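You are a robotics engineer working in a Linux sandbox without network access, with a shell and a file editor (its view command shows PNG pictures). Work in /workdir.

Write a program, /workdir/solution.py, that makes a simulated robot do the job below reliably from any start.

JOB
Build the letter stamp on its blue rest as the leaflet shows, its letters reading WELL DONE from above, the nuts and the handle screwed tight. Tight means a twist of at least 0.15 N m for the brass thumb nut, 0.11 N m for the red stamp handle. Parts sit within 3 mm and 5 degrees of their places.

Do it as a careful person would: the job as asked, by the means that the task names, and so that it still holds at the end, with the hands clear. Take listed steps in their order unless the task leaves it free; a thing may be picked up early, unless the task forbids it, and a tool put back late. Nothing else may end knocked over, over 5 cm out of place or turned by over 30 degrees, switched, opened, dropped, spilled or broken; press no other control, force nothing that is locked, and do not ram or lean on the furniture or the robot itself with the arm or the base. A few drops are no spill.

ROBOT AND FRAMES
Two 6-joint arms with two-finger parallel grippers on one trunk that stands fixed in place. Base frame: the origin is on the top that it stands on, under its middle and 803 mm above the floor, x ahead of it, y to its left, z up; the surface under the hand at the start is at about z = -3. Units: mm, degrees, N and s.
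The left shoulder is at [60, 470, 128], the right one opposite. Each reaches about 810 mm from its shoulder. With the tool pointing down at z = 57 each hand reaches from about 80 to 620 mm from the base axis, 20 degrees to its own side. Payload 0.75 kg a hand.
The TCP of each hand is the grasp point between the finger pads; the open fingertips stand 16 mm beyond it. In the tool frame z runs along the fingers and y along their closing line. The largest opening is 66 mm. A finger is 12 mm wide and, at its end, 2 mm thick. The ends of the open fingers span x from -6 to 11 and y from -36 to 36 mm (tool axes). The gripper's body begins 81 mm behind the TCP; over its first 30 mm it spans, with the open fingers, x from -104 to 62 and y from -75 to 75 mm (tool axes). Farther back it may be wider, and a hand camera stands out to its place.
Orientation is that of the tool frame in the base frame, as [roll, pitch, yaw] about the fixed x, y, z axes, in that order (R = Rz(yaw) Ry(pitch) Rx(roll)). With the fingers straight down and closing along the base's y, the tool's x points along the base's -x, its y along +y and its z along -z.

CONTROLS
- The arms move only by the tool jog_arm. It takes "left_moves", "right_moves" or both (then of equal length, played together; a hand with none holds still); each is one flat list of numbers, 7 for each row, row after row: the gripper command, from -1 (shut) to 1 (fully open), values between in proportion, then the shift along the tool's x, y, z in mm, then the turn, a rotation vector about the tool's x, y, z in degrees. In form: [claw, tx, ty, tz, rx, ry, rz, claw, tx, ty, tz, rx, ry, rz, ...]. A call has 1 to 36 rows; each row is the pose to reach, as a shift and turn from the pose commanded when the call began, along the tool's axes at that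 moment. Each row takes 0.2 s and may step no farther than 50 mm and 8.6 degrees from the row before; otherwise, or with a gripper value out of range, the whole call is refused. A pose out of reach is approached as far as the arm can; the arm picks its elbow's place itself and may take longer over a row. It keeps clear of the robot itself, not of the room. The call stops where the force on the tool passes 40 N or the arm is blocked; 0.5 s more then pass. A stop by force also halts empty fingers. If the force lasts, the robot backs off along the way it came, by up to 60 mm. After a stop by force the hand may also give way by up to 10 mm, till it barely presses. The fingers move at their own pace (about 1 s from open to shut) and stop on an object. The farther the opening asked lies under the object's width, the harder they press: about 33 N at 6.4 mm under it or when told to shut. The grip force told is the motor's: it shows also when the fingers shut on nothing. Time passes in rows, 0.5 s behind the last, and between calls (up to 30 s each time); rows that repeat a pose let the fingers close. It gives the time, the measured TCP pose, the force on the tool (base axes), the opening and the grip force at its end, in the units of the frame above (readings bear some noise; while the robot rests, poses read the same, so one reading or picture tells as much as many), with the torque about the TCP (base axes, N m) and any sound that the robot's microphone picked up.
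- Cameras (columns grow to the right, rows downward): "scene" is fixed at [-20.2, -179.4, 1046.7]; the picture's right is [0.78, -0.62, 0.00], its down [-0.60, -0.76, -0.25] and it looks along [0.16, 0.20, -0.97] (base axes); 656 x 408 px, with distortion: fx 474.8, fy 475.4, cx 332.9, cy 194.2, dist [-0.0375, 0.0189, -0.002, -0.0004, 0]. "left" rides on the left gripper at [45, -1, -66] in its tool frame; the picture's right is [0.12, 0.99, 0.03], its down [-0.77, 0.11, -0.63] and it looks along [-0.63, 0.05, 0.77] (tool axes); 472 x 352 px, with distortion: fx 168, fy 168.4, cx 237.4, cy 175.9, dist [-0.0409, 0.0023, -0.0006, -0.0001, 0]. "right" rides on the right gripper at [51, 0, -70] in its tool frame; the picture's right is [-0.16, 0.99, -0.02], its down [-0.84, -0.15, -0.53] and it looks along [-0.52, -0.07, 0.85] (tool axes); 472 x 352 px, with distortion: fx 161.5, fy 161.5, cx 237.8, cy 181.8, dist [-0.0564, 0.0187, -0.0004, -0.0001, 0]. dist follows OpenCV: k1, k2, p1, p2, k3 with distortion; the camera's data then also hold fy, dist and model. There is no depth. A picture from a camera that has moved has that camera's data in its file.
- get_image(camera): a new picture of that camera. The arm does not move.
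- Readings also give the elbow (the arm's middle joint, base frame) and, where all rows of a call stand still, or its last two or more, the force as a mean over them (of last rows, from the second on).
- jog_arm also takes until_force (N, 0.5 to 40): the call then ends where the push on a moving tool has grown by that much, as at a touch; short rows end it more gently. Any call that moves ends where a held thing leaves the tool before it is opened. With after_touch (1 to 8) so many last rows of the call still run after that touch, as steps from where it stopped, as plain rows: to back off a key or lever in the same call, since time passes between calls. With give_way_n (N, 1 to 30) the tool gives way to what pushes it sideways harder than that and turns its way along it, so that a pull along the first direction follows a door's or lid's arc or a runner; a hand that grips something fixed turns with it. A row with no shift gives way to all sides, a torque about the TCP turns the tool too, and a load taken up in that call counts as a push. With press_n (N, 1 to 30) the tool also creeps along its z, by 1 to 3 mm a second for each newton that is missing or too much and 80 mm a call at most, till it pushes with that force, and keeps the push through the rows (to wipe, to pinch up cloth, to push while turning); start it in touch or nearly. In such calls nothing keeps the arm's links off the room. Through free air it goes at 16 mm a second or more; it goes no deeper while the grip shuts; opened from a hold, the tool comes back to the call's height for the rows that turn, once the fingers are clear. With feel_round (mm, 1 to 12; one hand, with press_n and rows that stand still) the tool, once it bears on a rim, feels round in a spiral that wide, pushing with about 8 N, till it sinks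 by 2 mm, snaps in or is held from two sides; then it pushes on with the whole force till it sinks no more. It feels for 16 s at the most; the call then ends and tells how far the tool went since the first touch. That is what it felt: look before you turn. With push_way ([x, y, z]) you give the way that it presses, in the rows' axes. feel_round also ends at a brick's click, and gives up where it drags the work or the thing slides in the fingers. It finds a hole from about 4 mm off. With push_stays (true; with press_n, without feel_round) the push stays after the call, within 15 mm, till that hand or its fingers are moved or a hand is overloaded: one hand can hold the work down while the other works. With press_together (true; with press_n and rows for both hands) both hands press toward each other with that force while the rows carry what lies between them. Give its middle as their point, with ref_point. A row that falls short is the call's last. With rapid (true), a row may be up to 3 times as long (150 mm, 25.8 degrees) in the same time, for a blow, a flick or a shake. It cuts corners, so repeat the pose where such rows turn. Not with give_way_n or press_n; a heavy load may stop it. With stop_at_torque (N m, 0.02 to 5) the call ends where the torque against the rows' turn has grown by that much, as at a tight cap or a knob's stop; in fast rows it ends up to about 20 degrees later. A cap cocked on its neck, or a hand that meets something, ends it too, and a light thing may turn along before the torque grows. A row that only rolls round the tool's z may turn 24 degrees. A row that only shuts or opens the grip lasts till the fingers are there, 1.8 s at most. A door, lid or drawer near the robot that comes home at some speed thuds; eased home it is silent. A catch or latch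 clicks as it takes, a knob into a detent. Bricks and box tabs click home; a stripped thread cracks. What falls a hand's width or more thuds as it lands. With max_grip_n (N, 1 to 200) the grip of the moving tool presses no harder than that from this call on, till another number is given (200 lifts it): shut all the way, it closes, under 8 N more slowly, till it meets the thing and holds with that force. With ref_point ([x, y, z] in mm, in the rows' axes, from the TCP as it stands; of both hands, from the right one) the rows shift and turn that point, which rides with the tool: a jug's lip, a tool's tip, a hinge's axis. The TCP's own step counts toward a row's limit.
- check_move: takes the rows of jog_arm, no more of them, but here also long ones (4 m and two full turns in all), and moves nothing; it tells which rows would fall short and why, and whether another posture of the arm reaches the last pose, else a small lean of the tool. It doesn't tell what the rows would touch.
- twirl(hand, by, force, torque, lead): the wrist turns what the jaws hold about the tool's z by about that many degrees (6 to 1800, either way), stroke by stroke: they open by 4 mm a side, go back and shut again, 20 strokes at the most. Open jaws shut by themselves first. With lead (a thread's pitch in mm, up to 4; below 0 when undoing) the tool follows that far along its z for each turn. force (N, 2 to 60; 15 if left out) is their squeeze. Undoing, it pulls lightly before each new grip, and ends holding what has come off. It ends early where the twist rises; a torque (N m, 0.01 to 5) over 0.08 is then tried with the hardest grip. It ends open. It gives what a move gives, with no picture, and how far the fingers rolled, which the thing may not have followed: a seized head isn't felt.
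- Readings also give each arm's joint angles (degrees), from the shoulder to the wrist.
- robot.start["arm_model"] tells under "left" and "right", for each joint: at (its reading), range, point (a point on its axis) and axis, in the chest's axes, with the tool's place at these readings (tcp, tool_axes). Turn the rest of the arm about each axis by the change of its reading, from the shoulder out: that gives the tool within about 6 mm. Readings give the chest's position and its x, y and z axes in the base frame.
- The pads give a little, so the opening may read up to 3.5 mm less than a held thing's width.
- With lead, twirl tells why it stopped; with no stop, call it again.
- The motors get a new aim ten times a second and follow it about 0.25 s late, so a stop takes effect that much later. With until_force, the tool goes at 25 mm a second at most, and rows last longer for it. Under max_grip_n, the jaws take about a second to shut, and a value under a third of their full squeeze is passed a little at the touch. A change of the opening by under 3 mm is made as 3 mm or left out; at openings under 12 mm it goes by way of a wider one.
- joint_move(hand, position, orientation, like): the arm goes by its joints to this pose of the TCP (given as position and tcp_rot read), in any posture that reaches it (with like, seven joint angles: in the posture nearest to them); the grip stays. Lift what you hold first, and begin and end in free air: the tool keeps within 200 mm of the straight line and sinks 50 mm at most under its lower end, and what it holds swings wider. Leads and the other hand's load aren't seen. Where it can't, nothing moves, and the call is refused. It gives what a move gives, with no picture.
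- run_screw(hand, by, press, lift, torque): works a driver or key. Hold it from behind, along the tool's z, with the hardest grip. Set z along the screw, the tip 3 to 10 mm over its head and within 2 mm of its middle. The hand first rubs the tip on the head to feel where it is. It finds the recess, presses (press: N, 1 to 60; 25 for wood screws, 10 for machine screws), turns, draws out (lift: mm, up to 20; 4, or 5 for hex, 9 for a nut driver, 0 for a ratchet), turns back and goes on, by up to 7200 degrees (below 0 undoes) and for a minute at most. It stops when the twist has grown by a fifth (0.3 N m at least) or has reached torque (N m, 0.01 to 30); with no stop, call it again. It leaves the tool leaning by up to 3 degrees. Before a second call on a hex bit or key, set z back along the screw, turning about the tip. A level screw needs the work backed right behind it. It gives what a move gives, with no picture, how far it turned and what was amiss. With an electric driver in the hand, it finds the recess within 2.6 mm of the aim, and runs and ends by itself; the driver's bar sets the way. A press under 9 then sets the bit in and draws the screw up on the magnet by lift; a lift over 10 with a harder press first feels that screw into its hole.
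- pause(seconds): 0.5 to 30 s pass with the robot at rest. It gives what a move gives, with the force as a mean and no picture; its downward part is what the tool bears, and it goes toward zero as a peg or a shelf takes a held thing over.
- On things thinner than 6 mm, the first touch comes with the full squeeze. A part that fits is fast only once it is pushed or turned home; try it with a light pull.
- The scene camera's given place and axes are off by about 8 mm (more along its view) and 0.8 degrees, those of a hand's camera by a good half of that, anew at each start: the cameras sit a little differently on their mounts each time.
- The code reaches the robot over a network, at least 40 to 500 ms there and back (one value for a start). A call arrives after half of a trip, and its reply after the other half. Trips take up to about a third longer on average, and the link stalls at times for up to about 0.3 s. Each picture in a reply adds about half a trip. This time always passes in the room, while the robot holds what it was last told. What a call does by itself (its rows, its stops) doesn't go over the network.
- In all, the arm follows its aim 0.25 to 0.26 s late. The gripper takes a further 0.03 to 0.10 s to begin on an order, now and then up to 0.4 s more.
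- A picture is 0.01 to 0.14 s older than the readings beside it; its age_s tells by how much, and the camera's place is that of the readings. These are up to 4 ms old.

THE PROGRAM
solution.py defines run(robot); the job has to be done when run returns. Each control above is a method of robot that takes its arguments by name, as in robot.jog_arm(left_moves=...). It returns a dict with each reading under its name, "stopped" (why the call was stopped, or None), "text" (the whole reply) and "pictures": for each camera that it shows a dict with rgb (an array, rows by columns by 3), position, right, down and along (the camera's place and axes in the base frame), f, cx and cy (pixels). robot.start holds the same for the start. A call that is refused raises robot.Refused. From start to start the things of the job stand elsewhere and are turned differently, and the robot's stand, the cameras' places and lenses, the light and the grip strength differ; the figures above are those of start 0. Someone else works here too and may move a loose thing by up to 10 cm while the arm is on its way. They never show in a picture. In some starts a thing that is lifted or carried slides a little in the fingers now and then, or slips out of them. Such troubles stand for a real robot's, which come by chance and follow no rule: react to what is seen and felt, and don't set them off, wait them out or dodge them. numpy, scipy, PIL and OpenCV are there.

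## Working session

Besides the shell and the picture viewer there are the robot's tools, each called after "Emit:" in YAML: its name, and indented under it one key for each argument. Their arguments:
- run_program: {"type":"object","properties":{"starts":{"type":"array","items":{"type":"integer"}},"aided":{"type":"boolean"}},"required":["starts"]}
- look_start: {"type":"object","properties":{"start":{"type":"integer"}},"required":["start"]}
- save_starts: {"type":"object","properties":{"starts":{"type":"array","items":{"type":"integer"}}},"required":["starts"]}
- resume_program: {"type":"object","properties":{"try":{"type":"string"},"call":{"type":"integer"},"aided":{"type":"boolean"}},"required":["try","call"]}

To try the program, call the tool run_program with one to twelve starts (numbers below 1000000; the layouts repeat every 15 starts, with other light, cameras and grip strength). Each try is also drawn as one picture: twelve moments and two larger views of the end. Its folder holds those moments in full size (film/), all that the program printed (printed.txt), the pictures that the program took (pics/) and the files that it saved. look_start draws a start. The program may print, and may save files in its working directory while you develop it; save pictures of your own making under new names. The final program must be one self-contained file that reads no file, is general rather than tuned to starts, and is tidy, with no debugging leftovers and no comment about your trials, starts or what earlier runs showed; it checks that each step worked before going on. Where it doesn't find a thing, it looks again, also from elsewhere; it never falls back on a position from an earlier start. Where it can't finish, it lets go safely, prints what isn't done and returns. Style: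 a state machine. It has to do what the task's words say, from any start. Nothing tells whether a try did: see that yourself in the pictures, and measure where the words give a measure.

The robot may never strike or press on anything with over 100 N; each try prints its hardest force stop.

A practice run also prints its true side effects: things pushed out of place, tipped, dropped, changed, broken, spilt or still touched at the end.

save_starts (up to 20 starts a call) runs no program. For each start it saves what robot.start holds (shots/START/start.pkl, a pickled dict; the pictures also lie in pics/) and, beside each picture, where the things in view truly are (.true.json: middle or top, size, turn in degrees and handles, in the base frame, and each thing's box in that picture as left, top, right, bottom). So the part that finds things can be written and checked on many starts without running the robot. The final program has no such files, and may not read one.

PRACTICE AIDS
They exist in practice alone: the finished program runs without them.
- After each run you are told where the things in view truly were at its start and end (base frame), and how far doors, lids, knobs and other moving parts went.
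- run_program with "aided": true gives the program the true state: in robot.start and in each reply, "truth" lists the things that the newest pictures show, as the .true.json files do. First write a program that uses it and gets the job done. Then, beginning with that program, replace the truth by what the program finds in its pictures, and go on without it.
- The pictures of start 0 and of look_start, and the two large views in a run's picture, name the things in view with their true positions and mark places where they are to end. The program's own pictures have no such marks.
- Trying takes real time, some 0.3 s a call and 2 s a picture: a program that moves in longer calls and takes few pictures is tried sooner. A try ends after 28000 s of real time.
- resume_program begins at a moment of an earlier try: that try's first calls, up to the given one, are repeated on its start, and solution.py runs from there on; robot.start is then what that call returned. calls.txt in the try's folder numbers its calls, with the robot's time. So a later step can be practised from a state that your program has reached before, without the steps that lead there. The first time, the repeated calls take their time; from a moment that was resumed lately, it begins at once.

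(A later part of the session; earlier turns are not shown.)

```bash
cd /workdir && cat src/d_things.py src/g_find.py; cat dev/spy.py dev/build.py dev/stop2.py; ls runs | tail -30
```

```text
class Table:
    known = True

    def __init__(self, belief):
        self.belief = belief
        belief.reset(self, [4.0])

    def pose(self):
        return flat(z=self.belief[self][0] - 4.0)


class Fingers:
    """A hand's fingers as a thing to be seen."""

    name, shaky, slack = "fingers", 1.0, 0.0

    def __init__(self, hand):
        self.hand, self.pose, self.shape = hand, hand.pose, finger_shape(hand.opening)

    def stir(self):
        """An earlier look may have misled about how the camera sits on the hand."""
        self.hand.belief.loosen((self.hand.side, "mount"), (2.0, 2.0, 4.0, 0.3, 0.3, 0.3))

    @staticmethod
    def scale():
        return 1.0

    size = scale


class Stack:
    """The frame with the plate on it, seen as one thing: their edges are easily taken for each other."""

    name, shaky, slack, shape, placed = "stack", 3.0, 0.4, stack_shape(), True

    def __init__(self, frame, plate):
        self.pose, self.size, self.stir, self.members = frame.pose, frame.size, frame.stir, (frame, plate)


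class Linkage:
    """The kinematics of one arm, from its told model."""

    JOINTS = [0, 1, 3, 4, 5, 6]

    def __init__(self, model, chest):
        self.at, self.range, points, axes = (np.array(model[key], float)[self.JOINTS]
                                             for key in ("at", "range", "point", "axis"))
        self.points, self.axes = points + chest, unit(axes)
        self.tool = pose(np.add(model["tcp"], chest), Rotation.from_matrix(np.transpose(model["tool_axes"])).as_matrix())

    def chain(self, angles):
        """The tool's pose, and each joint's axis and a point on it."""
        rotation, shift, axes, points = np.eye(3), np.zeros(3), [], []
        for axis, point, angle in zip(self.axes, self.points, angles - self.at):
            axes.append(rotation @ axis)
            points.append(rotation @ point + shift)
            rotation = rotation @ turn(axis * angle)
            shift = points[-1] - rotation @ point
        return pose(shift, rotation) @ self.tool, np.array(axes), np.array(points)

    def slope(self, angles):
        """The tool's pose, and its shift and turn for a degree of each joint."""
        tool, axes, points = self.chain(angles)
        return tool, np.vstack([np.radians(np.cross(axes, tool[:3, 3] - points).T), axes.T])

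    def load(self, angles):
        """Roughly the torque of the arm's own weight at each joint, in N m."""
        tool, axes, points = self.chain(angles)
        torques = np.zeros(6)
        for joint, end in ((1, points[2]), (2, points[4]), (4, tool[:3, 3])):
            lever = (points[joint] + end) / 2 - points[:joint + 1]
            torques[:joint + 1] += 0.0075 * (lever[:, 0] * axes[:joint + 1, 1] - lever[:, 1] * axes[:joint + 1, 0])
        return torques

    def solve(self, goal, angles):
        """Joint angles near the given ones that reach the goal, or None; the last joint is left free."""
        weights = np.array([1, 1, 1, 4, 4, 4.0])
        for _ in range(60):
            tool, slope = self.slope(angles)
            miss = np.r_[goal[:3, 3] - tool[:3, 3], turn_of(goal @ inv(tool))] * weights
            if norm(miss) < 0.003:
                return angles
            slope = slope * weights[:, None]
            step = np.linalg.solve(slope.T @ slope + 0.01 * np.eye(6), slope.T @ miss)
            angles = angles + step * min(1, 20 / abs(step).max())
            angles[:5] = np.clip(angles[:5], *self.range[:5].T)
        return None


class Arm:
    """Where a hand and its camera truly are: the readings, corrected by the believed errors."""

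    PLAY = (0.25, 0.25, 0.25, 0.1, 0.1, 0.1)
    known = True

    def __init__(self, belief, side, start):
        self.belief, self.side = belief, side
        self.linkage = Linkage(start["arm_model"][side], np.round(start["chest position"]))
        belief.reset((side, "joints"), (0.9, 0.9, 0.9, 2.4, 1.5, 2.2))
        belief.reset((side, "sag"), (0.001, 0.15, 0.2, 0.4, 0.4, 0.001))
        belief.reset((side, "stand"), (3.0, 3.0, 2.5, 0.5, 0.5, 0.3))
        belief.reset((side, "mount"), (3.0, 3.0, 8.0, 0.4, 0.4, 0.4))
        belief.reset((side, "play"), self.PLAY)
        self.read = None
        self.take(start)
        self.mount = inv(self.read) @ Picture(start["pictures"][side]).told

    def take(self, reply):
        """Take over the readings of a reply."""
        rotation = Rotation.from_euler("xyz", reply[self.side + "_tcp_rot"], degrees=True).as_matrix()
        self.opening = reply[self.side + "_width"]
        self.read_at(pose(reply[self.side + "_position"], rotation),
                     np.array(reply[self.side + "_joint angles"], float)[Linkage.JOINTS])

    def read_at(self, tool, angles):
        """Take over a reading of the tool's pose, which is finer than that of the angles."""
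        if self.read is not None:
            travel = norm(six_of(inv(self.read) @ tool) * (1, 1, 1, 2, 2, 2))
            self.belief.fade((self.side, "play"), self.PLAY, np.exp(-travel / 60))
        solved = self.linkage.solve(tool, angles)
        self.read, self.angles = tool, angles if solved is None or abs(solved - angles).max() > 1 else solved
        self.load = self.linkage.load(self.angles)

    def pose(self, angles=None):
        angles, load = (self.angles, self.load) if angles is None else (angles, self.linkage.load(angles))
        joints, sag, stand, play = (self.belief[self.side, key] for key in ("joints", "sag", "stand", "play"))
        shoulder = pose(self.linkage.points[0])
        return shoulder @ nudge(stand) @ inv(shoulder) @ self.linkage.chain(angles + joints + sag * load)[0] @ nudge(play)

    def camera(self):
        return self.pose() @ self.mount @ nudge(self.belief[self.side, "mount"])


# ----------------------------------------------------------------- finding

GREY = np.float32([0.3, 0.5, 0.2])


def by_score(guess):
    return guess[0]


def chroma(rgb):
    """Colours as complex numbers: the angle is the hue, the length the saturation."""
    return rgb @ np.exp(1j * np.radians([0, 120, 240])) / (np.maximum(rgb.max(-1), 0) + 8)


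def likeness(rgb, colour):
    """From 0 to 1: how like a colour, given as hue and saturation, these values are."""
    hue, saturation = colour
    off = chroma(rgb) * np.exp(-1j * np.radians(hue)) - saturation
    glare = 0.7 * (rgb[..., 1] > 235)
    return np.maximum((1 + (off.real / (0.1 + 0.4 * saturation)) ** 2 + (off.imag / 0.17) ** 2) ** -2, glare)


def face_values(view, part, placed, points):
    """The picture at a grid of points on the top of a part at this pose."""
    points = np.insert(points, 2, part.shape.middle[2], axis=-1) * part.size()
    return view.picture.sample(view.picture.project(apply(inv(view.camera()) @ placed, points)))


def read_letter(view, block, placed):
    """How well the likeliest letter matches the top of a block, that letter, and its turn."""
    ticks = np.arange(-20, 21) / 2
    face = face_values(view, block, placed, np.dstack(np.meshgrid(ticks, ticks))) @ GREY
    matches = []
    for letter, quarters in itertools.product(STROKES, range(4)):
        sheet = np.rot90(cv2.GaussianBlur(np.float32(glyph(letter)), None, 12)[60:-60:10, 60:-60:10], -quarters)
        match = cv2.matchTemplate(face, sheet * (-1 if letter in DARK_LETTERS else 1), cv2.TM_CCOEFF_NORMED)
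        matches.append((match.max(), letter, 90 * quarters % (180 if letter in "ON" else 360)))
    return max(matches)


def shows_nut_top(view, nut, placed):
    """Whether a plain face with a dark hole is there; a nut that has strayed may show its ringed underside instead."""
    rings = np.arange(4.6, 8.7, 0.8)[:, None, None] * polygon(2, sides=24)
    face, hole = (np.log(np.maximum(face_values(view, nut, placed, rings * size) @ GREY, 0) + 10) for size in (1, 0.3))
    ringed = np.diff(face, 2, axis=0).std() > 0.0135 * view.picture.faint and nut.hint is not None
    return face.std() < 0.2 and face.mean() - np.percentile(hole, 20) > 0.2 and not ringed


class Chart:
    """A picture laid flat on a level plane, with holes and the borders of a part's colour marked in it."""

    WAYS = 16

    def __init__(self, view, part, middle, reach):
        self.view, self.part, self.middle = view, part, np.array(middle, float)
        self.grain = 2.0 if part.large else 0.75
        self.margin = int((part.shape.radius + 10) / self.grain)
        self.cells = int(reach / self.grain)
        spots = apply(inv(view.camera()), self.grid(self.cells + self.margin))
        pixels = view.picture.project(spots)
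        self.rgb = cv2.GaussianBlur(view.picture.sample(pixels), None, 0.6)
        seen = (view.picture.sample(pixels, view.clear()) > 0.5) & view.picture.inside(pixels) & (spots[..., 2] > 20)
        like, shade = np.float32(likeness(self.rgb, part.colour)), np.log(np.maximum(self.rgb, 0) + 20)

        def moved(image, way):
            return np.roll(image, -np.rint([way.real, way.imag]).astype(int), (0, 1))

        def differs(first, second):
            change = np.square(first - second).sum(2)
            return change / (change + 0.06)

        dip = ndimage.maximum_filter(ndimage.black_tophat(shade.mean(2), 11), 3) ** 2
        self.holes = np.where(seen, dip / (dip + 0.1), np.float32(0.2))
        self.borders = []
        for way in np.exp(2j * np.pi * np.arange(self.WAYS) / self.WAYS):
            border = differs(shade, moved(shade, 4 * way)) * (1 - 0.6 * differs(moved(shade, 1.5j * way), moved(shade, -1.5j * way)))
            self.borders.append(np.where(seen & moved(seen, 4 * way), like * border, np.float32(0.08)))

    def grid(self, cells):
        ticks = np.arange(-cells, cells + 1) * self.grain
        x, y = np.meshgrid(ticks, ticks, indexing="ij")
        return np.dstack([x, y, 0 * x]) + self.middle

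    def shifted(self, placed, cell):
        return flat(*np.subtract(cell, self.cells) * self.grain) @ placed

    def cover(self, placed, size=1.0):
        """The cells that the part covers at this pose; and the eye and the cells in the part's axes."""
        size *= self.part.scale()
        eye, plane = (apply(inv(placed), points) / size for points in (self.view.camera()[:3, 3], self.grid(self.margin)))
        return self.part.shape.hides(eye, (2 * plane - eye).reshape(-1, 3)).reshape(plane.shape[:2]), eye, plane

    def match(self, placed, size):
        """How well the part's outline and holes fit, for each shift of it from this upright pose."""
        mask, _, plane = self.cover(placed, size)
        depth = ndimage.distance_transform_edt(mask)
        inward = np.gradient(ndimage.gaussian_filter(np.float32(mask), 1.5))
        ring = np.argwhere((depth > 1.9) & (depth < 2.9))
        ring = ring[np.argsort(np.arctan2(*(ring - ring.mean(0)).T))][::1 + len(ring) // 90]
        size, sides = 2 * self.cells + 1, ([], [], [], [])
        for i, j in ring:
            way = np.degrees(np.arctan2(-inward[1][i, j], -inward[0][i, j]))
            sides[round((way - yaw_of(placed)) / 90) % 4].append(self.borders[round(way / 360 * self.WAYS)][i:i + size, j:j + size])
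        score = np.mean([np.log(sum(side) / len(side) + 1e-3) for side in sides if side], axis=0)
        for hole in self.part.shape.holes:
            i, j = np.unravel_index(norm(plane - hole).argmin(), mask.shape)
            score += np.log(self.holes[i:i + size, j:j + size] + 0.2) / len(self.part.shape.holes) / 2
        return np.exp(score)

    def upright(self, floor):
        """The likeliest poses of the part standing on the floor, each with its score."""
        poses = [flat(*self.middle[:2], floor, yaw) for yaw in range(0, self.part.period, 5 if self.part.large else 15)]
        scores = np.max([[self.match(placed, size) for placed in poses] for size in self.part.sizes], axis=0)
        best = scores.max(0)
        peaks = np.argwhere(best == ndimage.maximum_filter(best, 11))
        peaks = sorted(map(tuple, peaks), key=lambda peak: -best[peak])[:6]
        return [(best[i, j], self.shifted(poses[scores[:, i, j].argmax()], (i, j))) for i, j in peaks]

    def fallen(self):
        """The poses, at any tilt, that best cover the patch of the part's colour in the middle, each with its score."""
        part, middle = self.part, self.cells + self.margin
        core, ground = np.s_[middle - 12:middle + 13, middle - 12:middle + 13], np.median(self.rgb, axis=(0, 1))
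        brighter = np.clip(6 * (self.rgb.max(2) / (ground.max() + 1) - 1.1), 0, 1)
        like = (likeness(self.rgb, part.colour) * np.maximum(brighter, 1 - likeness(ground, part.colour) / 2))[core]
        if np.percentile(like, 75) < 0.25:
            return []
        body = chroma(np.median(self.rgb[core][like >= np.percentile(like, 65)], axis=0))

        def alike(rgb):
            off = (chroma(rgb) - body) * np.exp(-1j * np.angle(body))
            return 1 / (1 + ((off.real / 0.17) ** 2 + (off.imag / 0.1) ** 2) ** 2)

        patch = ndimage.grey_closing(alike(self.rgb) * np.maximum(brighter, 1 - 2 * alike(ground)), 5)

        def guess(placed):
            mask, eye, plane = self.cover(placed)
            sole = abs(eye + (plane - eye) * eye[2] / (eye[2] - plane[..., 2:])).max(2) < part.sole / 2 * (eye[2] < 0)
            inside = mask & ~sole
            around = ndimage.maximum_filter(mask, 9) & ~inside
            scores = cv2.matchTemplate(np.float32(patch), np.float32(inside / inside.sum() - around / around.sum()), cv2.TM_CCORR)
            return scores.max(), self.shifted(placed, np.unravel_index(scores.argmax(), scores.shape))

        found = []
        for tilt in part.tilts:
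            guesses = [guess(flat(*self.middle, yaw) @ leaning(tilt) @ flat(*-part.shape.middle / 2, spin))
                       for yaw in range(0, 360, 15) for spin in range(0, part.period, 45)]
            found += sorted(guesses, key=by_score)[-6:]
        return [(score, placed) for score, placed in found if score > 0.56]
import pickle,traceback,time as _time
np.set_printoptions(suppress=True,precision=1,linewidth=200)
WALL=[0,0];LOG=[];TXT=[''];J=[None];TRUTH=[[]]
def say(*a): TXT.append(' '.join(str(x) for x in a))
def add(*a): TXT[-1]+=' '+' '.join(str(x) for x in a)
def fm(v,p=1): return '('+' '.join('%.*f'%(p,x) for x in v)+')'
class Spy:
    def __init__(s,robot): s.r=robot; s.start=robot.start; s.Refused=robot.Refused; LOG.append(('start',{},robot.start))
    def __getattr__(s,n):
        def f(**k):
            t=_time.time(); r=getattr(s.r,n)(**k); q=dict(r); WALL[n=='get_image']+=_time.time()-t
            if n!='get_image': q.pop('pictures',0)
            else:
                q['pictures']={c:dict(p,rgb=cv2.imencode('.png',np.asarray(p['rgb'],np.uint8))[1]) for c,p in r['pictures'].items()}; TRUTH[0]=r.get('truth',[])
            LOG.append((n,k,q))
            x={a[:30]:str(r[a])[:80] for a in r if not a.startswith(('stopped in','stops so','left_','right_','chest','clock','text','pictures','truth')) and 'joints allow' not in a and r[a]}
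            if x: say('   #',len(LOG)-1,x)
            return r
        return f
def wrapm(cls,name,after=None,before=None):
    old=getattr(cls,name)
    def new(s,*a,**k):
        if before: before(s,*a,**k)
        r=old(s,*a,**k)
        if after: after(s,r,*a,**k)
        return r
    new.__name__=name; setattr(cls,name,new)
FITS=[]
def _fit(f,r,view,thing):
    if f.count and (thing.name!='fingers' or f.support<.6 or f.surprise>3): add('%s:%d/%.2f/%.1f'%(thing.name[-1] if 'letter' in thing.name else thing.name[:2],f.count,f.support,f.surprise)+('m%.1f'%f.marks if f.marks<.6 else ''))
    if f.count: FITS.append((len(LOG)-1,thing.name,np.float16(f.edges.pixels),np.float16(f.weights/f.edges.trust)))
wrapm(Fit,'__init__',_fit)
def _look(j,r,*p):
    o=j.part
    if r: add('MISSING',[x.name for x in r])
    if o.carrier is j.hand: add('hand',fm(six_of(inv(j.hand.pose()@DOWN)@o.pose())[:3]),'%.1f'%tilt_of(inv(j.hand.pose()@DOWN)@o.pose()))
    if o.known and o.base and o.base.known and norm(o.off_place())<60: add('off',fm(o.off_place()))
    if j.stack in p: add('fz',fm(j.belief[j.frame][2:5]))
wrapm(Bench,'look',_look,lambda j,*p:say(' look',len(LOG)))
wrapm(Hand,'move',lambda h,r,*g,**k:say('  go',len(LOG)-1,h.side[0],fm(h.pose()[:3,3],0),'err',fm(h.pose()[:3,3]-g[-1][:3,3]),'%.1f'%norm(turn_of(inv(g[-1])@h.pose())),'F',fm(h.reply[h.side+'_ft_force'],0),'j7 %.0f'%h.angles[5]))
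for _n in('twist','swing'): wrapm(Hand,_n,lambda h,r,by,*a,**k:say('  twist',len(LOG)-1,'%.0f'%by,'j7 %.1f'%h.angles[5],'M %.2f lag %.1f'%(h.torque(),six_of(inv(h.read)@h.aim)[5]),'w',h.opening,'F',fm(h.reply[h.side+'_ft_force'],0),fm(h.pose()[:3,3]-J[0].part.target()[:3,3])))
wrapm(Hand,'open_to',lambda h,r,w,**k:say('  claw',len(LOG)-1,'%.0f'%w,h.opening,h.reply[h.side+'_grasp_force']))
wrapm(Bench,'guesses',lambda j,r,p,*a,**k:add('| guess',*['%.2f@%d,%d'%(g[0],*g[1][:2,3]) for g in r[:3]]))
wrapm(Bench,'find',lambda j,r,p:say('FOUND',p.name,fm(p.pose()[:3,3]),'%.0f'%yaw_of(p.pose()),'tilt %.0f'%tilt_of(p.pose())),lambda j,p:say('FIND',p.name))
for _n in('get_bearings','grasp','carry','seat','screw','tighten','push_home','make_room','centre','check_letters','check_stamp','release','recover','finish','give_up','set_down'):
    if hasattr(Job,_n): wrapm(Job,_n,None,lambda j,_n=_n:say(_n.upper(),j.part.name,'t=%.0f'%(j.hand or j.hands['left']).reply['clock'],'s=%.3f'%j.part.scale()))
wrapm(Job,'is_fast',lambda j,r:j.part.torque and say('  is_fast',r))
_print=print
def print(*a): say('!!',*a); _print(len(LOG)-1,*a)
RESUME=None; FIRST='choose'
class Pk(pickle.Pickler):
    def persistent_id(s,o):
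        if isinstance(o,Spy): return 'robot'
        if isinstance(o,View): return 'none'
        if isinstance(o,type) and o.__module__==Job.__module__: return o.__name__
def _snap(j):
    if SNAP: Pk(open(SNAP+'/state%d.pkl'%(len(LOG)-1),'wb')).dump(j); say('SNAP',len(LOG)-1)
SNAP='.'; wrapm(Job,'choose',None,_snap)
def begin(spy):
    if RESUME:
        class Un(pickle.Unpickler):
            def persistent_load(s,n): return spy if n=='robot' else None if n=='none' else globals()[n]
        J[0]=Un(open(RESUME,'rb')).load(); LOG.extend([('skip',{},{})]*int(RESUME.split('state')[-1][:-4]))
        fresh=Rest(Belief())
        for b in J[0].blocks: b.shape=block_shape(b.letter)
        for p in J[0].parts:
            for k,v in fresh.__dict__.items(): p.__dict__.setdefault(k,v)
        J[0].run(getattr(J[0],FIRST))
    else: J[0]=Job(spy); J[0].run(J[0].get_bearings)
def run(robot):
    t0=_time.time()
    try: begin(Spy(robot))
    except BaseException: say(traceback.format_exc()); _print(traceback.format_exc()[-500:])
    finally:
        _print('calls',len(LOG),'pics',sum(x[0]=='get_image' for x in LOG),fm(WALL,0),'real %.0f cpu %.0f'%(_time.time()-t0,_time.process_time()))
        pickle.dump(LOG,open('log.pkl','wb')); pickle.dump(EV,open('trace.pkl','wb')); pickle.dump(FITS,open('fits.pkl','wb')); open('say.txt','w').write('\n'.join(TXT)+'\n')
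wrapm(Job,'choose_grip',lambda j,g:say('  grip yaw %.0f lean %.0f cramped %.0f'%(yaw_of(g@DOWN),tilt_of(g@DOWN),0)))

EV=[]; _depth=[0]
def _idx(p):
    j=J[0]; return p.side if isinstance(p,Hand) else 'table' if p is j.table else j.parts.index(j.plate if p is j.stack else p)
def _hook(cls,name,ev,quiet=False):
    old=getattr(cls,name)
    def new(s,*a,**k):
        if not _depth[0] and J[0]: EV.append(ev(s,*a,**k))
        _depth[0]+=quiet
        try: return old(s,*a,**k)
        finally: _depth[0]-=quiet
    new.__name__=name; setattr(cls,name,new)
import sys
_hook(Arm,'take',lambda h,r:('take',h.side,len(LOG)-1))
_hook(Bench,'look',lambda j,*p:('look',j.hand.side,len(LOG),[_idx(x) for x in p],_idx(j.part),[x.carrier is not None for x in j.parts],sys._getframe(2).f_code.co_name+'<'+sys._getframe(3).f_code.co_name),True)
_hook(Part,'put',lambda p,c,seat,off,sp:('put',_idx(p),_idx(c),seat,off,sp))
_hook(Part,'put_in_place',lambda p:('place',_idx(p),p.rise),True)
_hook(Job,'jostle',lambda j,*a:('jostle',_idx(j.part),*a),True)
_hook(Fit,'accept',lambda f:('found',_idx(f.thing),f.placed))
_COL=[]
def _col(v,r,*a):
    _COL.append(r)
    if len(_COL)==3:
        a,b=norm(_COL[1]-_COL[0]),norm(_COL[2]-_COL[0]); ok=np.isfinite(a+b); say('  tug n',ok.sum(),'free %.2f fast %.2f'%(a[ok].mean(),b[ok].mean())); _COL.clear()
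wrapm(View,'colours',_col)
import sys,glob
s=''.join(open(f).read() for f in sorted(glob.glob('/workdir/src/[a-z]_*.py')))
if sys.argv[1:]: s=s.replace('        self.count, self.support = edges.trust.sum()','        self.weights = weights\n        self.count, self.support = edges.trust.sum()')
for f in sys.argv[1:]:
    if ':' in f: s+='\nRESUME=%r\n'%glob.glob('/workdir/runs/%s*/state%s.pkl'%tuple(f.split(':')))[0]
    else: s+='\n\n'+open('/workdir/dev/'+f+'.py').read()
open('/workdir/solution.py','w').write(s); compile(s,'s','exec'); print(len(s.splitlines()),'lines')
_rec=Job.recover
def recover(j):
    if sum(p.troubles for p in j.parts)>=5: raise KeyboardInterrupt('too many troubles')
    return _rec(j)
Job.recover=recover
042_start68
042_start69
042_start70
042_start72
042_start73
042_start74
043_start60
043_start61
043_start62
043_start68
043_start69
043_start70
044_start23
044_start64
044_start65
044_start66
044_start68
044_start71
044_start72
044_start73
045_start75
045_start76
045_start77
045_start78
045_start79
045_start80
045_start81
045_start82
045_start83
045_start84
```

```bash
cd /workdir && awk '/SCREW nut/{f=1} f' runs/044_start65/say.txt | cut -c1-170 | sed -n 60,200p; cat dev/tt.py; ls runs/044_start65
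```

```text
SCREW nut t=892 s=1.040
  claw 428 37 37.0 0.0
  twist 430 -320 j7 -152.6 M -0.02 lag -0.6 w 37.0 F (1 -1 0) (0.1 -3.7 20.0)
 look 431 re:114/0.63/1.1 st:118/0.74/4.5 st:116/0.75/4.5 nu:70/0.78/0.6 pl:98/0.74/5.1 off (0.0 -0.0 -0.1) fz (0.1 -0.2 -0.1)
  go 432 r (163 -1 64) err (-1.0 -0.1 -0.1) 0.3 F (1 5 -0) j7 -153
  claw 433 0 23.1 12.1
   # 434 {'stopped': 'stopped in row 5 (right hand): the torque grew by the amount asked; the commande'}
  twist 434 321 j7 -128.4 M -0.08 lag -0.0 w 22.4 F (1 3 2) (-3.3 -0.8 20.1)
TIGHTEN nut t=905 s=1.040
  claw 435 37 37.4 0.1
  twist 436 -24 j7 -153.0 M 0.02 lag 0.3 w 37.4 F (-0 -0 0) (-3.1 -0.0 20.0)
 look 437 re:146/0.60/1.3 re:146/0.60/1.4 st:112/0.68/4.1 st:120/0.66/4.5 nu:70/0.74/1.3 pl:92/0.70/2.9 off (0.1 0.1 -0.2) fz (0.4 -0.2 -0.2)
  go 438 r (164 -3 61) err (0.1 -2.4 -3.1) 0.7 F (0 5 -0) j7 -153
  go 439 r (164 -0 65) err (0.2 0.4 0.6) 0.3 F (0 1 -2) j7 -153
  claw 440 0 22.7 32.8
  twist 441 6 j7 -149.0 M 0.25 lag 2.1 w 22.9 F (1 2 -0) (-1.3 -1.9 20.9)
  twist 442 6 j7 -142.6 M 0.25 lag 2.0 w 22.9 F (1 2 0) (-1.4 -1.9 20.9)
  twist 443 6 j7 -136.5 M 0.24 lag 2.0 w 22.9 F (2 4 0) (-1.8 -1.9 21.0)
RELEASE nut t=917 s=1.040
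  claw 444 37 36.7 0.0
  go 445 r (164 1 111) err (-0.1 0.2 1.0) 0.3 F (1 0 -4) j7 -136
 look 446 re:205/0.55/1.1 re:212/0.55/1.0 st:116/0.73/5.0 st:105/0.72/5.4 nu:54/0.64/2.0m0.5 pl:86/0.67/5.8 off (0.1 -0.0 0.3) fz (0.2 0.1 -0.1)
SNAP 446
GRASP nut t=921 s=1.040
  grip yaw 90 lean 0 cramped 0
  go 448 r (-6 -198 53) err (-0.4 -1.0 1.0) 0.2 F (0 0 1) j7 7
 look 449 nu:64/0.68/1.7
  go 450 r (-5 -197 26) err (0.3 -0.6 0.3) 0.2 F (-0 1 1) j7 4
 look 451 nu:70/0.59/1.4m0.5 nu:67/0.60/1.5m0.5
  claw 452 0 22.0 32.9
CARRY nut t=936 s=1.040
  is_fast False
  go 453 r (-5 -197 51) err (-0.3 -0.0 0.3) 0.2 F (1 -0 -3) j7 4
  go 455 r (142 -119 108) err (-0.7 -0.5 1.0) 0.1 F (1 1 2) j7 -153
 look 456 nu:53/0.84/2.9 re:110/0.46/1.0 re:110/0.46/0.9 st:57/0.70/2.0 pl:76/0.67/2.6m0.4 hand (-3.2 0.1 -20.9) 0.1 off (0.2 0.2 42.4) fz (0.3 0.0 -0.1)
SEAT nut t=948 s=1.040
  go 457 r (142 -120 78) err (-0.0 -1.1 -1.8) 0.2 F (-2 -2 0) j7 -155
 look 458 nu:53/0.67/1.5 re:67/0.42/1.0 re:75/0.34/1.4 st:64/0.68/1.9 pl:47/0.70/1.6 hand (-3.2 0.0 -20.9) 0.1 off (0.8 0.2 12.7) fz (0.4 -0.0 -0.2)
  go 459 r (142 -119 77) err (-0.6 0.1 0.7) 0.2 F (-1 0 1) j7 -156
  go 460 r (142 -119 77) err (-0.7 0.2 0.8) 0.1 F (0 -2 1) j7 -156
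  go 461 r (143 -119 76) err (0.6 0.3 0.2) 0.3 F (1 0 0) j7 -156
  go 462 r (143 -118 74) err (1.1 0.5 5.1) 0.6 F (0 -4 14) j7 -156
 look 463 nu:53/0.68/1.3 re:68/0.43/1.5 re:87/0.32/2.3 st:68/0.65/2.7 pl:50/0.67/1.5 hand (-3.2 0.0 -21.0) 0.1 off (-0.7 0.8 9.3) fz (0.3 -0.1 -0.2)
  twist 465 324 j7 167.0 M 0.01 lag 0.7 w 22.0 F (0 -0 3) (0.3 -2.8 29.0)
 look 466 nu:51/0.67/1.4 re:57/0.79/2.2 st:36/0.84/1.9 pl:37/0.83/1.5 hand (-3.3 0.0 -20.9) 0.0 off (-1.0 -0.0 8.1) fz (0.3 -0.1 -0.2)
 look 467 hand (-3.3 0.0 -20.9) 0.0 off (-1.0 0.1 8.1)
  go 468 r (146 -119 74) err (-3.7 -3.2 -0.8) 0.8 F (-4 -10 1) j7 167
 look 469 hand (-3.3 0.0 -20.9) 0.0 off (-1.2 0.9 9.1)
  tug n 714 free 0.21 fast 0.18
  go 470 r (146 -120 73) err (0.6 -0.8 -0.3) 0.5 F (1 5 -2) j7 167
 look 471 nu:52/0.57/0.9m0.6 nu:51/0.61/0.6 re:56/0.75/0.7 st:36/0.84/1.5 pl:36/0.83/0.9 hand (-3.3 0.0 -20.9) 0.0 off (-0.5 -0.0 7.9) fz (0.3 -0.1 -0.2)
  is_fast True
SCREW nut t=976 s=1.040
  claw 472 37 37.0 0.0
  twist 474 -321 j7 -154.2 M 0.04 lag -0.3 w 37.0 F (0 2 1) (-0.7 -3.1 30.1)
 look 475 re:68/0.41/1.2 re:73/0.41/1.0 st:44/0.69/2.0 nu:68/0.65/1.4 pl:59/0.71/1.4 off (0.0 0.2 6.6) fz (0.3 -0.1 -0.2)
  go 476 r (144 -119 71) err (0.5 0.5 0.5) 0.2 F (-1 -2 -0) j7 -155
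  claw 477 0 22.4 11.6
  twist 479 323 j7 167.2 M 0.06 lag 0.4 w 22.4 F (1 3 2) (0.3 -1.7 24.3)
SCREW nut t=994 s=1.040
  claw 480 37 37.4 0.0
  twist 482 -322 j7 -154.2 M 0.03 lag -0.2 w 37.4 F (-0 -1 -2) (-0.3 -2.3 24.6)
 look 483 re:76/0.45/1.1 re:78/0.45/1.1 st:41/0.74/1.5 nu:73/0.73/0.7 pl:54/0.75/1.2 off (-0.0 0.1 5.4) fz (0.3 -0.1 -0.2)
  go 484 r (144 -118 70) err (1.1 0.5 0.4) 0.5 F (-1 -4 -2) j7 -154
  claw 485 0 22.7 12.3
  twist 487 322 j7 167.0 M -0.01 lag 0.6 w 22.4 F (1 4 0) (0.7 -2.7 23.3)
SCREW nut t=1012 s=1.040
  claw 488 37 37.4 0.1
  twist 490 -321 j7 -153.8 M 0.01 lag -0.4 w 37.4 F (1 1 -0) (0.1 -2.8 23.4)
 look 491 re:77/0.39/0.6 re:73/0.36/0.6 st:42/0.70/1.3 nu:73/0.69/1.1 pl:55/0.67/1.6 off (-0.1 0.1 4.3) fz (0.4 -0.2 -0.2)
  go 492 r (143 -119 68) err (-0.4 -0.5 -0.6) 0.1 F (-1 -3 -1) j7 -154
  claw 493 0 22.7 11.5
  twist 495 322 j7 166.8 M 0.06 lag 0.7 w 22.4 F (0 -0 0) (-0.3 -3.8 22.6)
SCREW nut t=1029 s=1.040
  claw 496 37 37.4 0.0
  twist 498 -321 j7 -154.0 M -0.01 lag -0.1 w 37.4 F (-1 2 -1) (-0.6 -3.4 22.7)
 look 499 re:74/0.46/1.4 re:70/0.46/1.6 st:41/0.68/2.0 nu:68/0.69/1.4 pl:53/0.68/1.3 off (-0.2 0.2 3.8) fz (0.4 -0.2 -0.1)
  go 500 r (143 -118 68) err (-0.1 0.5 0.8) 0.3 F (-1 -4 -1) j7 -154
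  claw 501 0 22.4 12.8
  twist 503 322 j7 167.7 M 0.01 lag -0.2 w 22.4 F (1 3 0) (0.9 -2.5 22.3)
SCREW nut t=1045 s=1.040
  claw 504 37 37.4 0.1
  twist 506 -321 j7 -153.0 M 0.01 lag -0.6 w 37.4 F (0 -0 -1) (0.1 -2.3 22.0)
 look 507 re:76/0.44/1.0 re:97/0.34/1.7 st:43/0.73/1.1 nu:70/0.75/1.2 pl:57/0.73/0.9 off (-0.1 0.2 2.7) fz (0.4 -0.1 -0.1)
  go 508 r (143 -119 67) err (-0.7 -0.0 -0.0) 0.4 F (0 -1 0) j7 -154
  claw 509 0 22.7 11.5
  twist 511 322 j7 167.2 M 0.09 lag 0.5 w 22.4 F (1 4 0) (-0.6 -3.4 20.8)
SCREW nut t=1062 s=1.040
  claw 512 37 37.4 0.0
  twist 514 -321 j7 -153.7 M 0.01 lag -0.4 w 37.4 F (-0 0 0) (-0.9 -3.0 20.9)
 look 515 re:62/0.53/1.1 re:62/0.54/1.2 st:41/0.72/1.7 nu:73/0.72/1.2 pl:72/0.69/1.8 off (0.2 0.4 1.9) fz (0.3 -0.1 -0.1)
  go 516 r (142 -118 66) err (-0.3 0.4 0.7) 0.3 F (-1 -4 -1) j7 -153
  claw 517 0 22.9 11.5
  twist 519 322 j7 166.9 M 0.11 lag 0.9 w 23.1 F (1 4 -0) (0.3 -2.6 20.4)
SCREW nut t=1085 s=1.040
  claw 520 37 37.2 0.1
  twist 522 -320 j7 -153.4 M -0.01 lag -0.3 w 37.2 F (1 0 -0) (-0.4 -2.1 20.4)
 look 523 re:64/0.51/1.0 re:64/0.51/0.9 st:43/0.71/1.1 nu:68/0.73/1.6 pl:75/0.73/2.3 off (0.2 0.3 1.5) fz (0.2 -0.1 -0.0)
  go 524 r (143 -118 65) err (0.5 0.3 0.5) 0.2 F (0 1 -0) j7 -153
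  claw 525 0 23.3 11.6
   # 526 {'stopped': 'stopped in row 5 (right hand): the torque grew by the amount asked; the commande'}
  twist 526 321 j7 -121.0 M -0.03 lag -0.0 w 22.4 F (0 -1 -1) (-1.8 -1.1 20.8)
TIGHTEN nut t=1098 s=1.040
  claw 527 37 37.4 0.1
  twist 528 -32 j7 -152.9 M 0.01 lag -0.2 w 37.4 F (-1 -2 -1) (-1.8 -1.7 20.8)
 look 529 re:63/0.41/0.8 re:83/0.29/1.6 st:42/0.72/1.0 nu:74/0.72/1.7 pl:53/0.69/1.3 off (0.2 0.2 1.5) fz (0.1 -0.0 -0.0)
  go 530 r (143 -118 64) err (0.4 1.1 0.1) 0.3 F (1 4 -0) j7 -153
  claw 531 0 22.2 33.0
  twist 532 6 j7 -149.1 M 0.13 lag 1.4 w 22.2 F (1 6 1) (-1.1 -2.0 20.1)
  twist 533 6 j7 -143.2 M 0.17 lag 1.5 w 22.2 F (1 6 0) (-1.2 -2.1 20.0)
  twist 534 6 j7 -136.9 M 0.13 lag 1.0 w 22.2 F (1 4 1) (-1.3 -2.2 20.0)
  twist 535 6 j7 -131.4 M 0.16 lag 1.5 w 22.2 F (1 4 1) (-1.3 -2.0 20.0)
  twist 536 6 j7 -125.3 M 0.13 lag 1.4 w 22.2 F (1 8 1) (-1.4 -2.1 20.1)
  twist 537 6 j7 -119.3 M 0.17 lag 1.4 w 22.2 F (1 6 0) (-1.4 -2.0 20.1)
  twist 538 6 j7 -113.1 M 0.16 lag 1.2 w 22.2 F (-0 6 1) (-1.5 -1.9 20.1)
  twist 539 6 j7 -107.2 M 0.19 lag 1.3 w 22.2 F (2 7 1) (-1.5 -1.8 20.1)
  twist 540 6 j7 -101.1 M 0.15 lag 1.2 w 22.2 F (1 6 1) (-2.0 -1.9 20.0)
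  twist 541 6 j7 -95.1 M 0.16 lag 1.3 w 22.2 F (2 8 -0) (-2.0 -1.7 20.1)
  twist 542 6 j7 -89.2 M 0.16 lag 1.4 w 22.2 F (1 5 1) (-2.1 -1.6 20.0)
  twist 543 6 j7 -83.2 M 0.20 lag 1.4 w 22.2 F (2 7 1) (-2.0 -1.4 20.1)
  claw 544 37 37.2 0.2
  go 545 r (145 -119 65) err (0.2 -2.3 0.5) 0.2 F (-0 -4 -1) j7 -84
  twist 546 -70 j7 -153.0 M 0.04 lag -0.4 w 37.2 F (1 1 -0) (0.2 -2.2 20.7)
 look 547 re:81/0.50/1.1 re:79/0.49/0.5 st:68/0.71/3.5 st:87/0.72/3.4 nu:68/0.69/2.3 pl:80/0.69/1.9 off (0.4 0.1 1.5) fz (0.1 -0.1 -0.0)
  go 548 r (143 -120 64) err (0.1 -1.0 -0.4) 0.2 F (0 -3 -0) j7 -154
  claw 549 0 22.4 32.3
  twist 550 6 j7 -149.7 M 0.21 lag 1.4 w 22.4 F (1 2 2) (-1.8 -3.4 19.7)
  twist 551 6 j7 -143.9 M 0.20 lag 1.6 w 22.4 F (0 3 3) (-2.2 -3.1 19.9)
  twist 552 6 j7 -137.8 M 0.18 lag 1.5 w 22.2 F (0 2 3) (-2.4 -2.8 19.9)
  twist 553 6 j7 -131.8 M 0.21 lag 1.5 w 22.2 F (-0 2 2) (-2.7 -2.2 19.9)
  twist 554 6 j7 -125.8 M 0.18 lag 1.6 w 22.2 F (-0 2 2) (-2.9 -1.8 19.9)
  twist 555 6 j7 -120.0 M 0.19 lag 1.7 w 22.2 F (-0 2 1) (-3.0 -1.6 19.9)
  twist 556 6 j7 -113.9 M 0.21 lag 1.6 w 22.2 F (0 4 0) (-3.2 -1.3 19.9)
  twist 557 6 j7 -108.0 M 0.18 lag 1.7 w 22.2 F (0 4 -0) (-3.2 -0.9 19.9)
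  twist 558 6 j7 -101.7 M 0.20 lag 1.4 w 22.2 F (0 3 1) (-3.3 -0.5 19.8)
  twist 559 6 j7 -95.6 M 0.19 lag 1.4 w 22.2 F (0 2 1) (-3.5 -0.2 19.8)
  twist 560 6 j7 -90.0 M 0.19 lag 1.7 w 22.2 F (0 2 2) (-3.6 0.2 19.8)
  twist 561 6 j7 -83.7 M 0.22 lag 1.4 w 22.2 F (1 3 2) (-3.3 0.4 19.6)
  claw 562 37 37.4 0.1
  twist 563 -70 j7 -154.0 M -0.02 lag -0.1 w 37.4 F (0 0 -0) (-3.9 1.4 19.8)
 look 564 re:64/0.49/1.6 re:64/0.50/1.6 st:73/0.65/2.0 nu:73/0.72/1.3 pl:56/0.66/1.4 off (0.2 0.3 1.3) fz (0.0 -0.2 0.0)
import pickle,numpy as np,sys
L=pickle.load(open('/workdir/runs/%s/log.pkl'%sys.argv[1],'rb'))
for i in range(int(sys.argv[2]),int(sys.argv[3])):
    n,k,q=L[i]
    if n=='get_image': print(i,*['%s %s %s'%(t['name'].split()[-1],np.round(t['centre'],1).tolist(),round(t['yaw'])) for t in q['truth'] if 'yaw' in t and any(x in t['name'] for x in('rest','frame','plate','nut'))and t['centre'][1]>-150])
calls.txt
film
film.png
fits.pkl
log.pkl
pics
printed.txt
say.txt
solution.py
state118.pkl
state144.pkl
state170.pkl
state195.pkl
state222.pkl
state23.pkl
state249.pkl
state278.pkl
state306.pkl
state326.pkl
state446.pkl
state587.pkl
state644.pkl
state65.pkl
state91.pkl
trace.pkl
```

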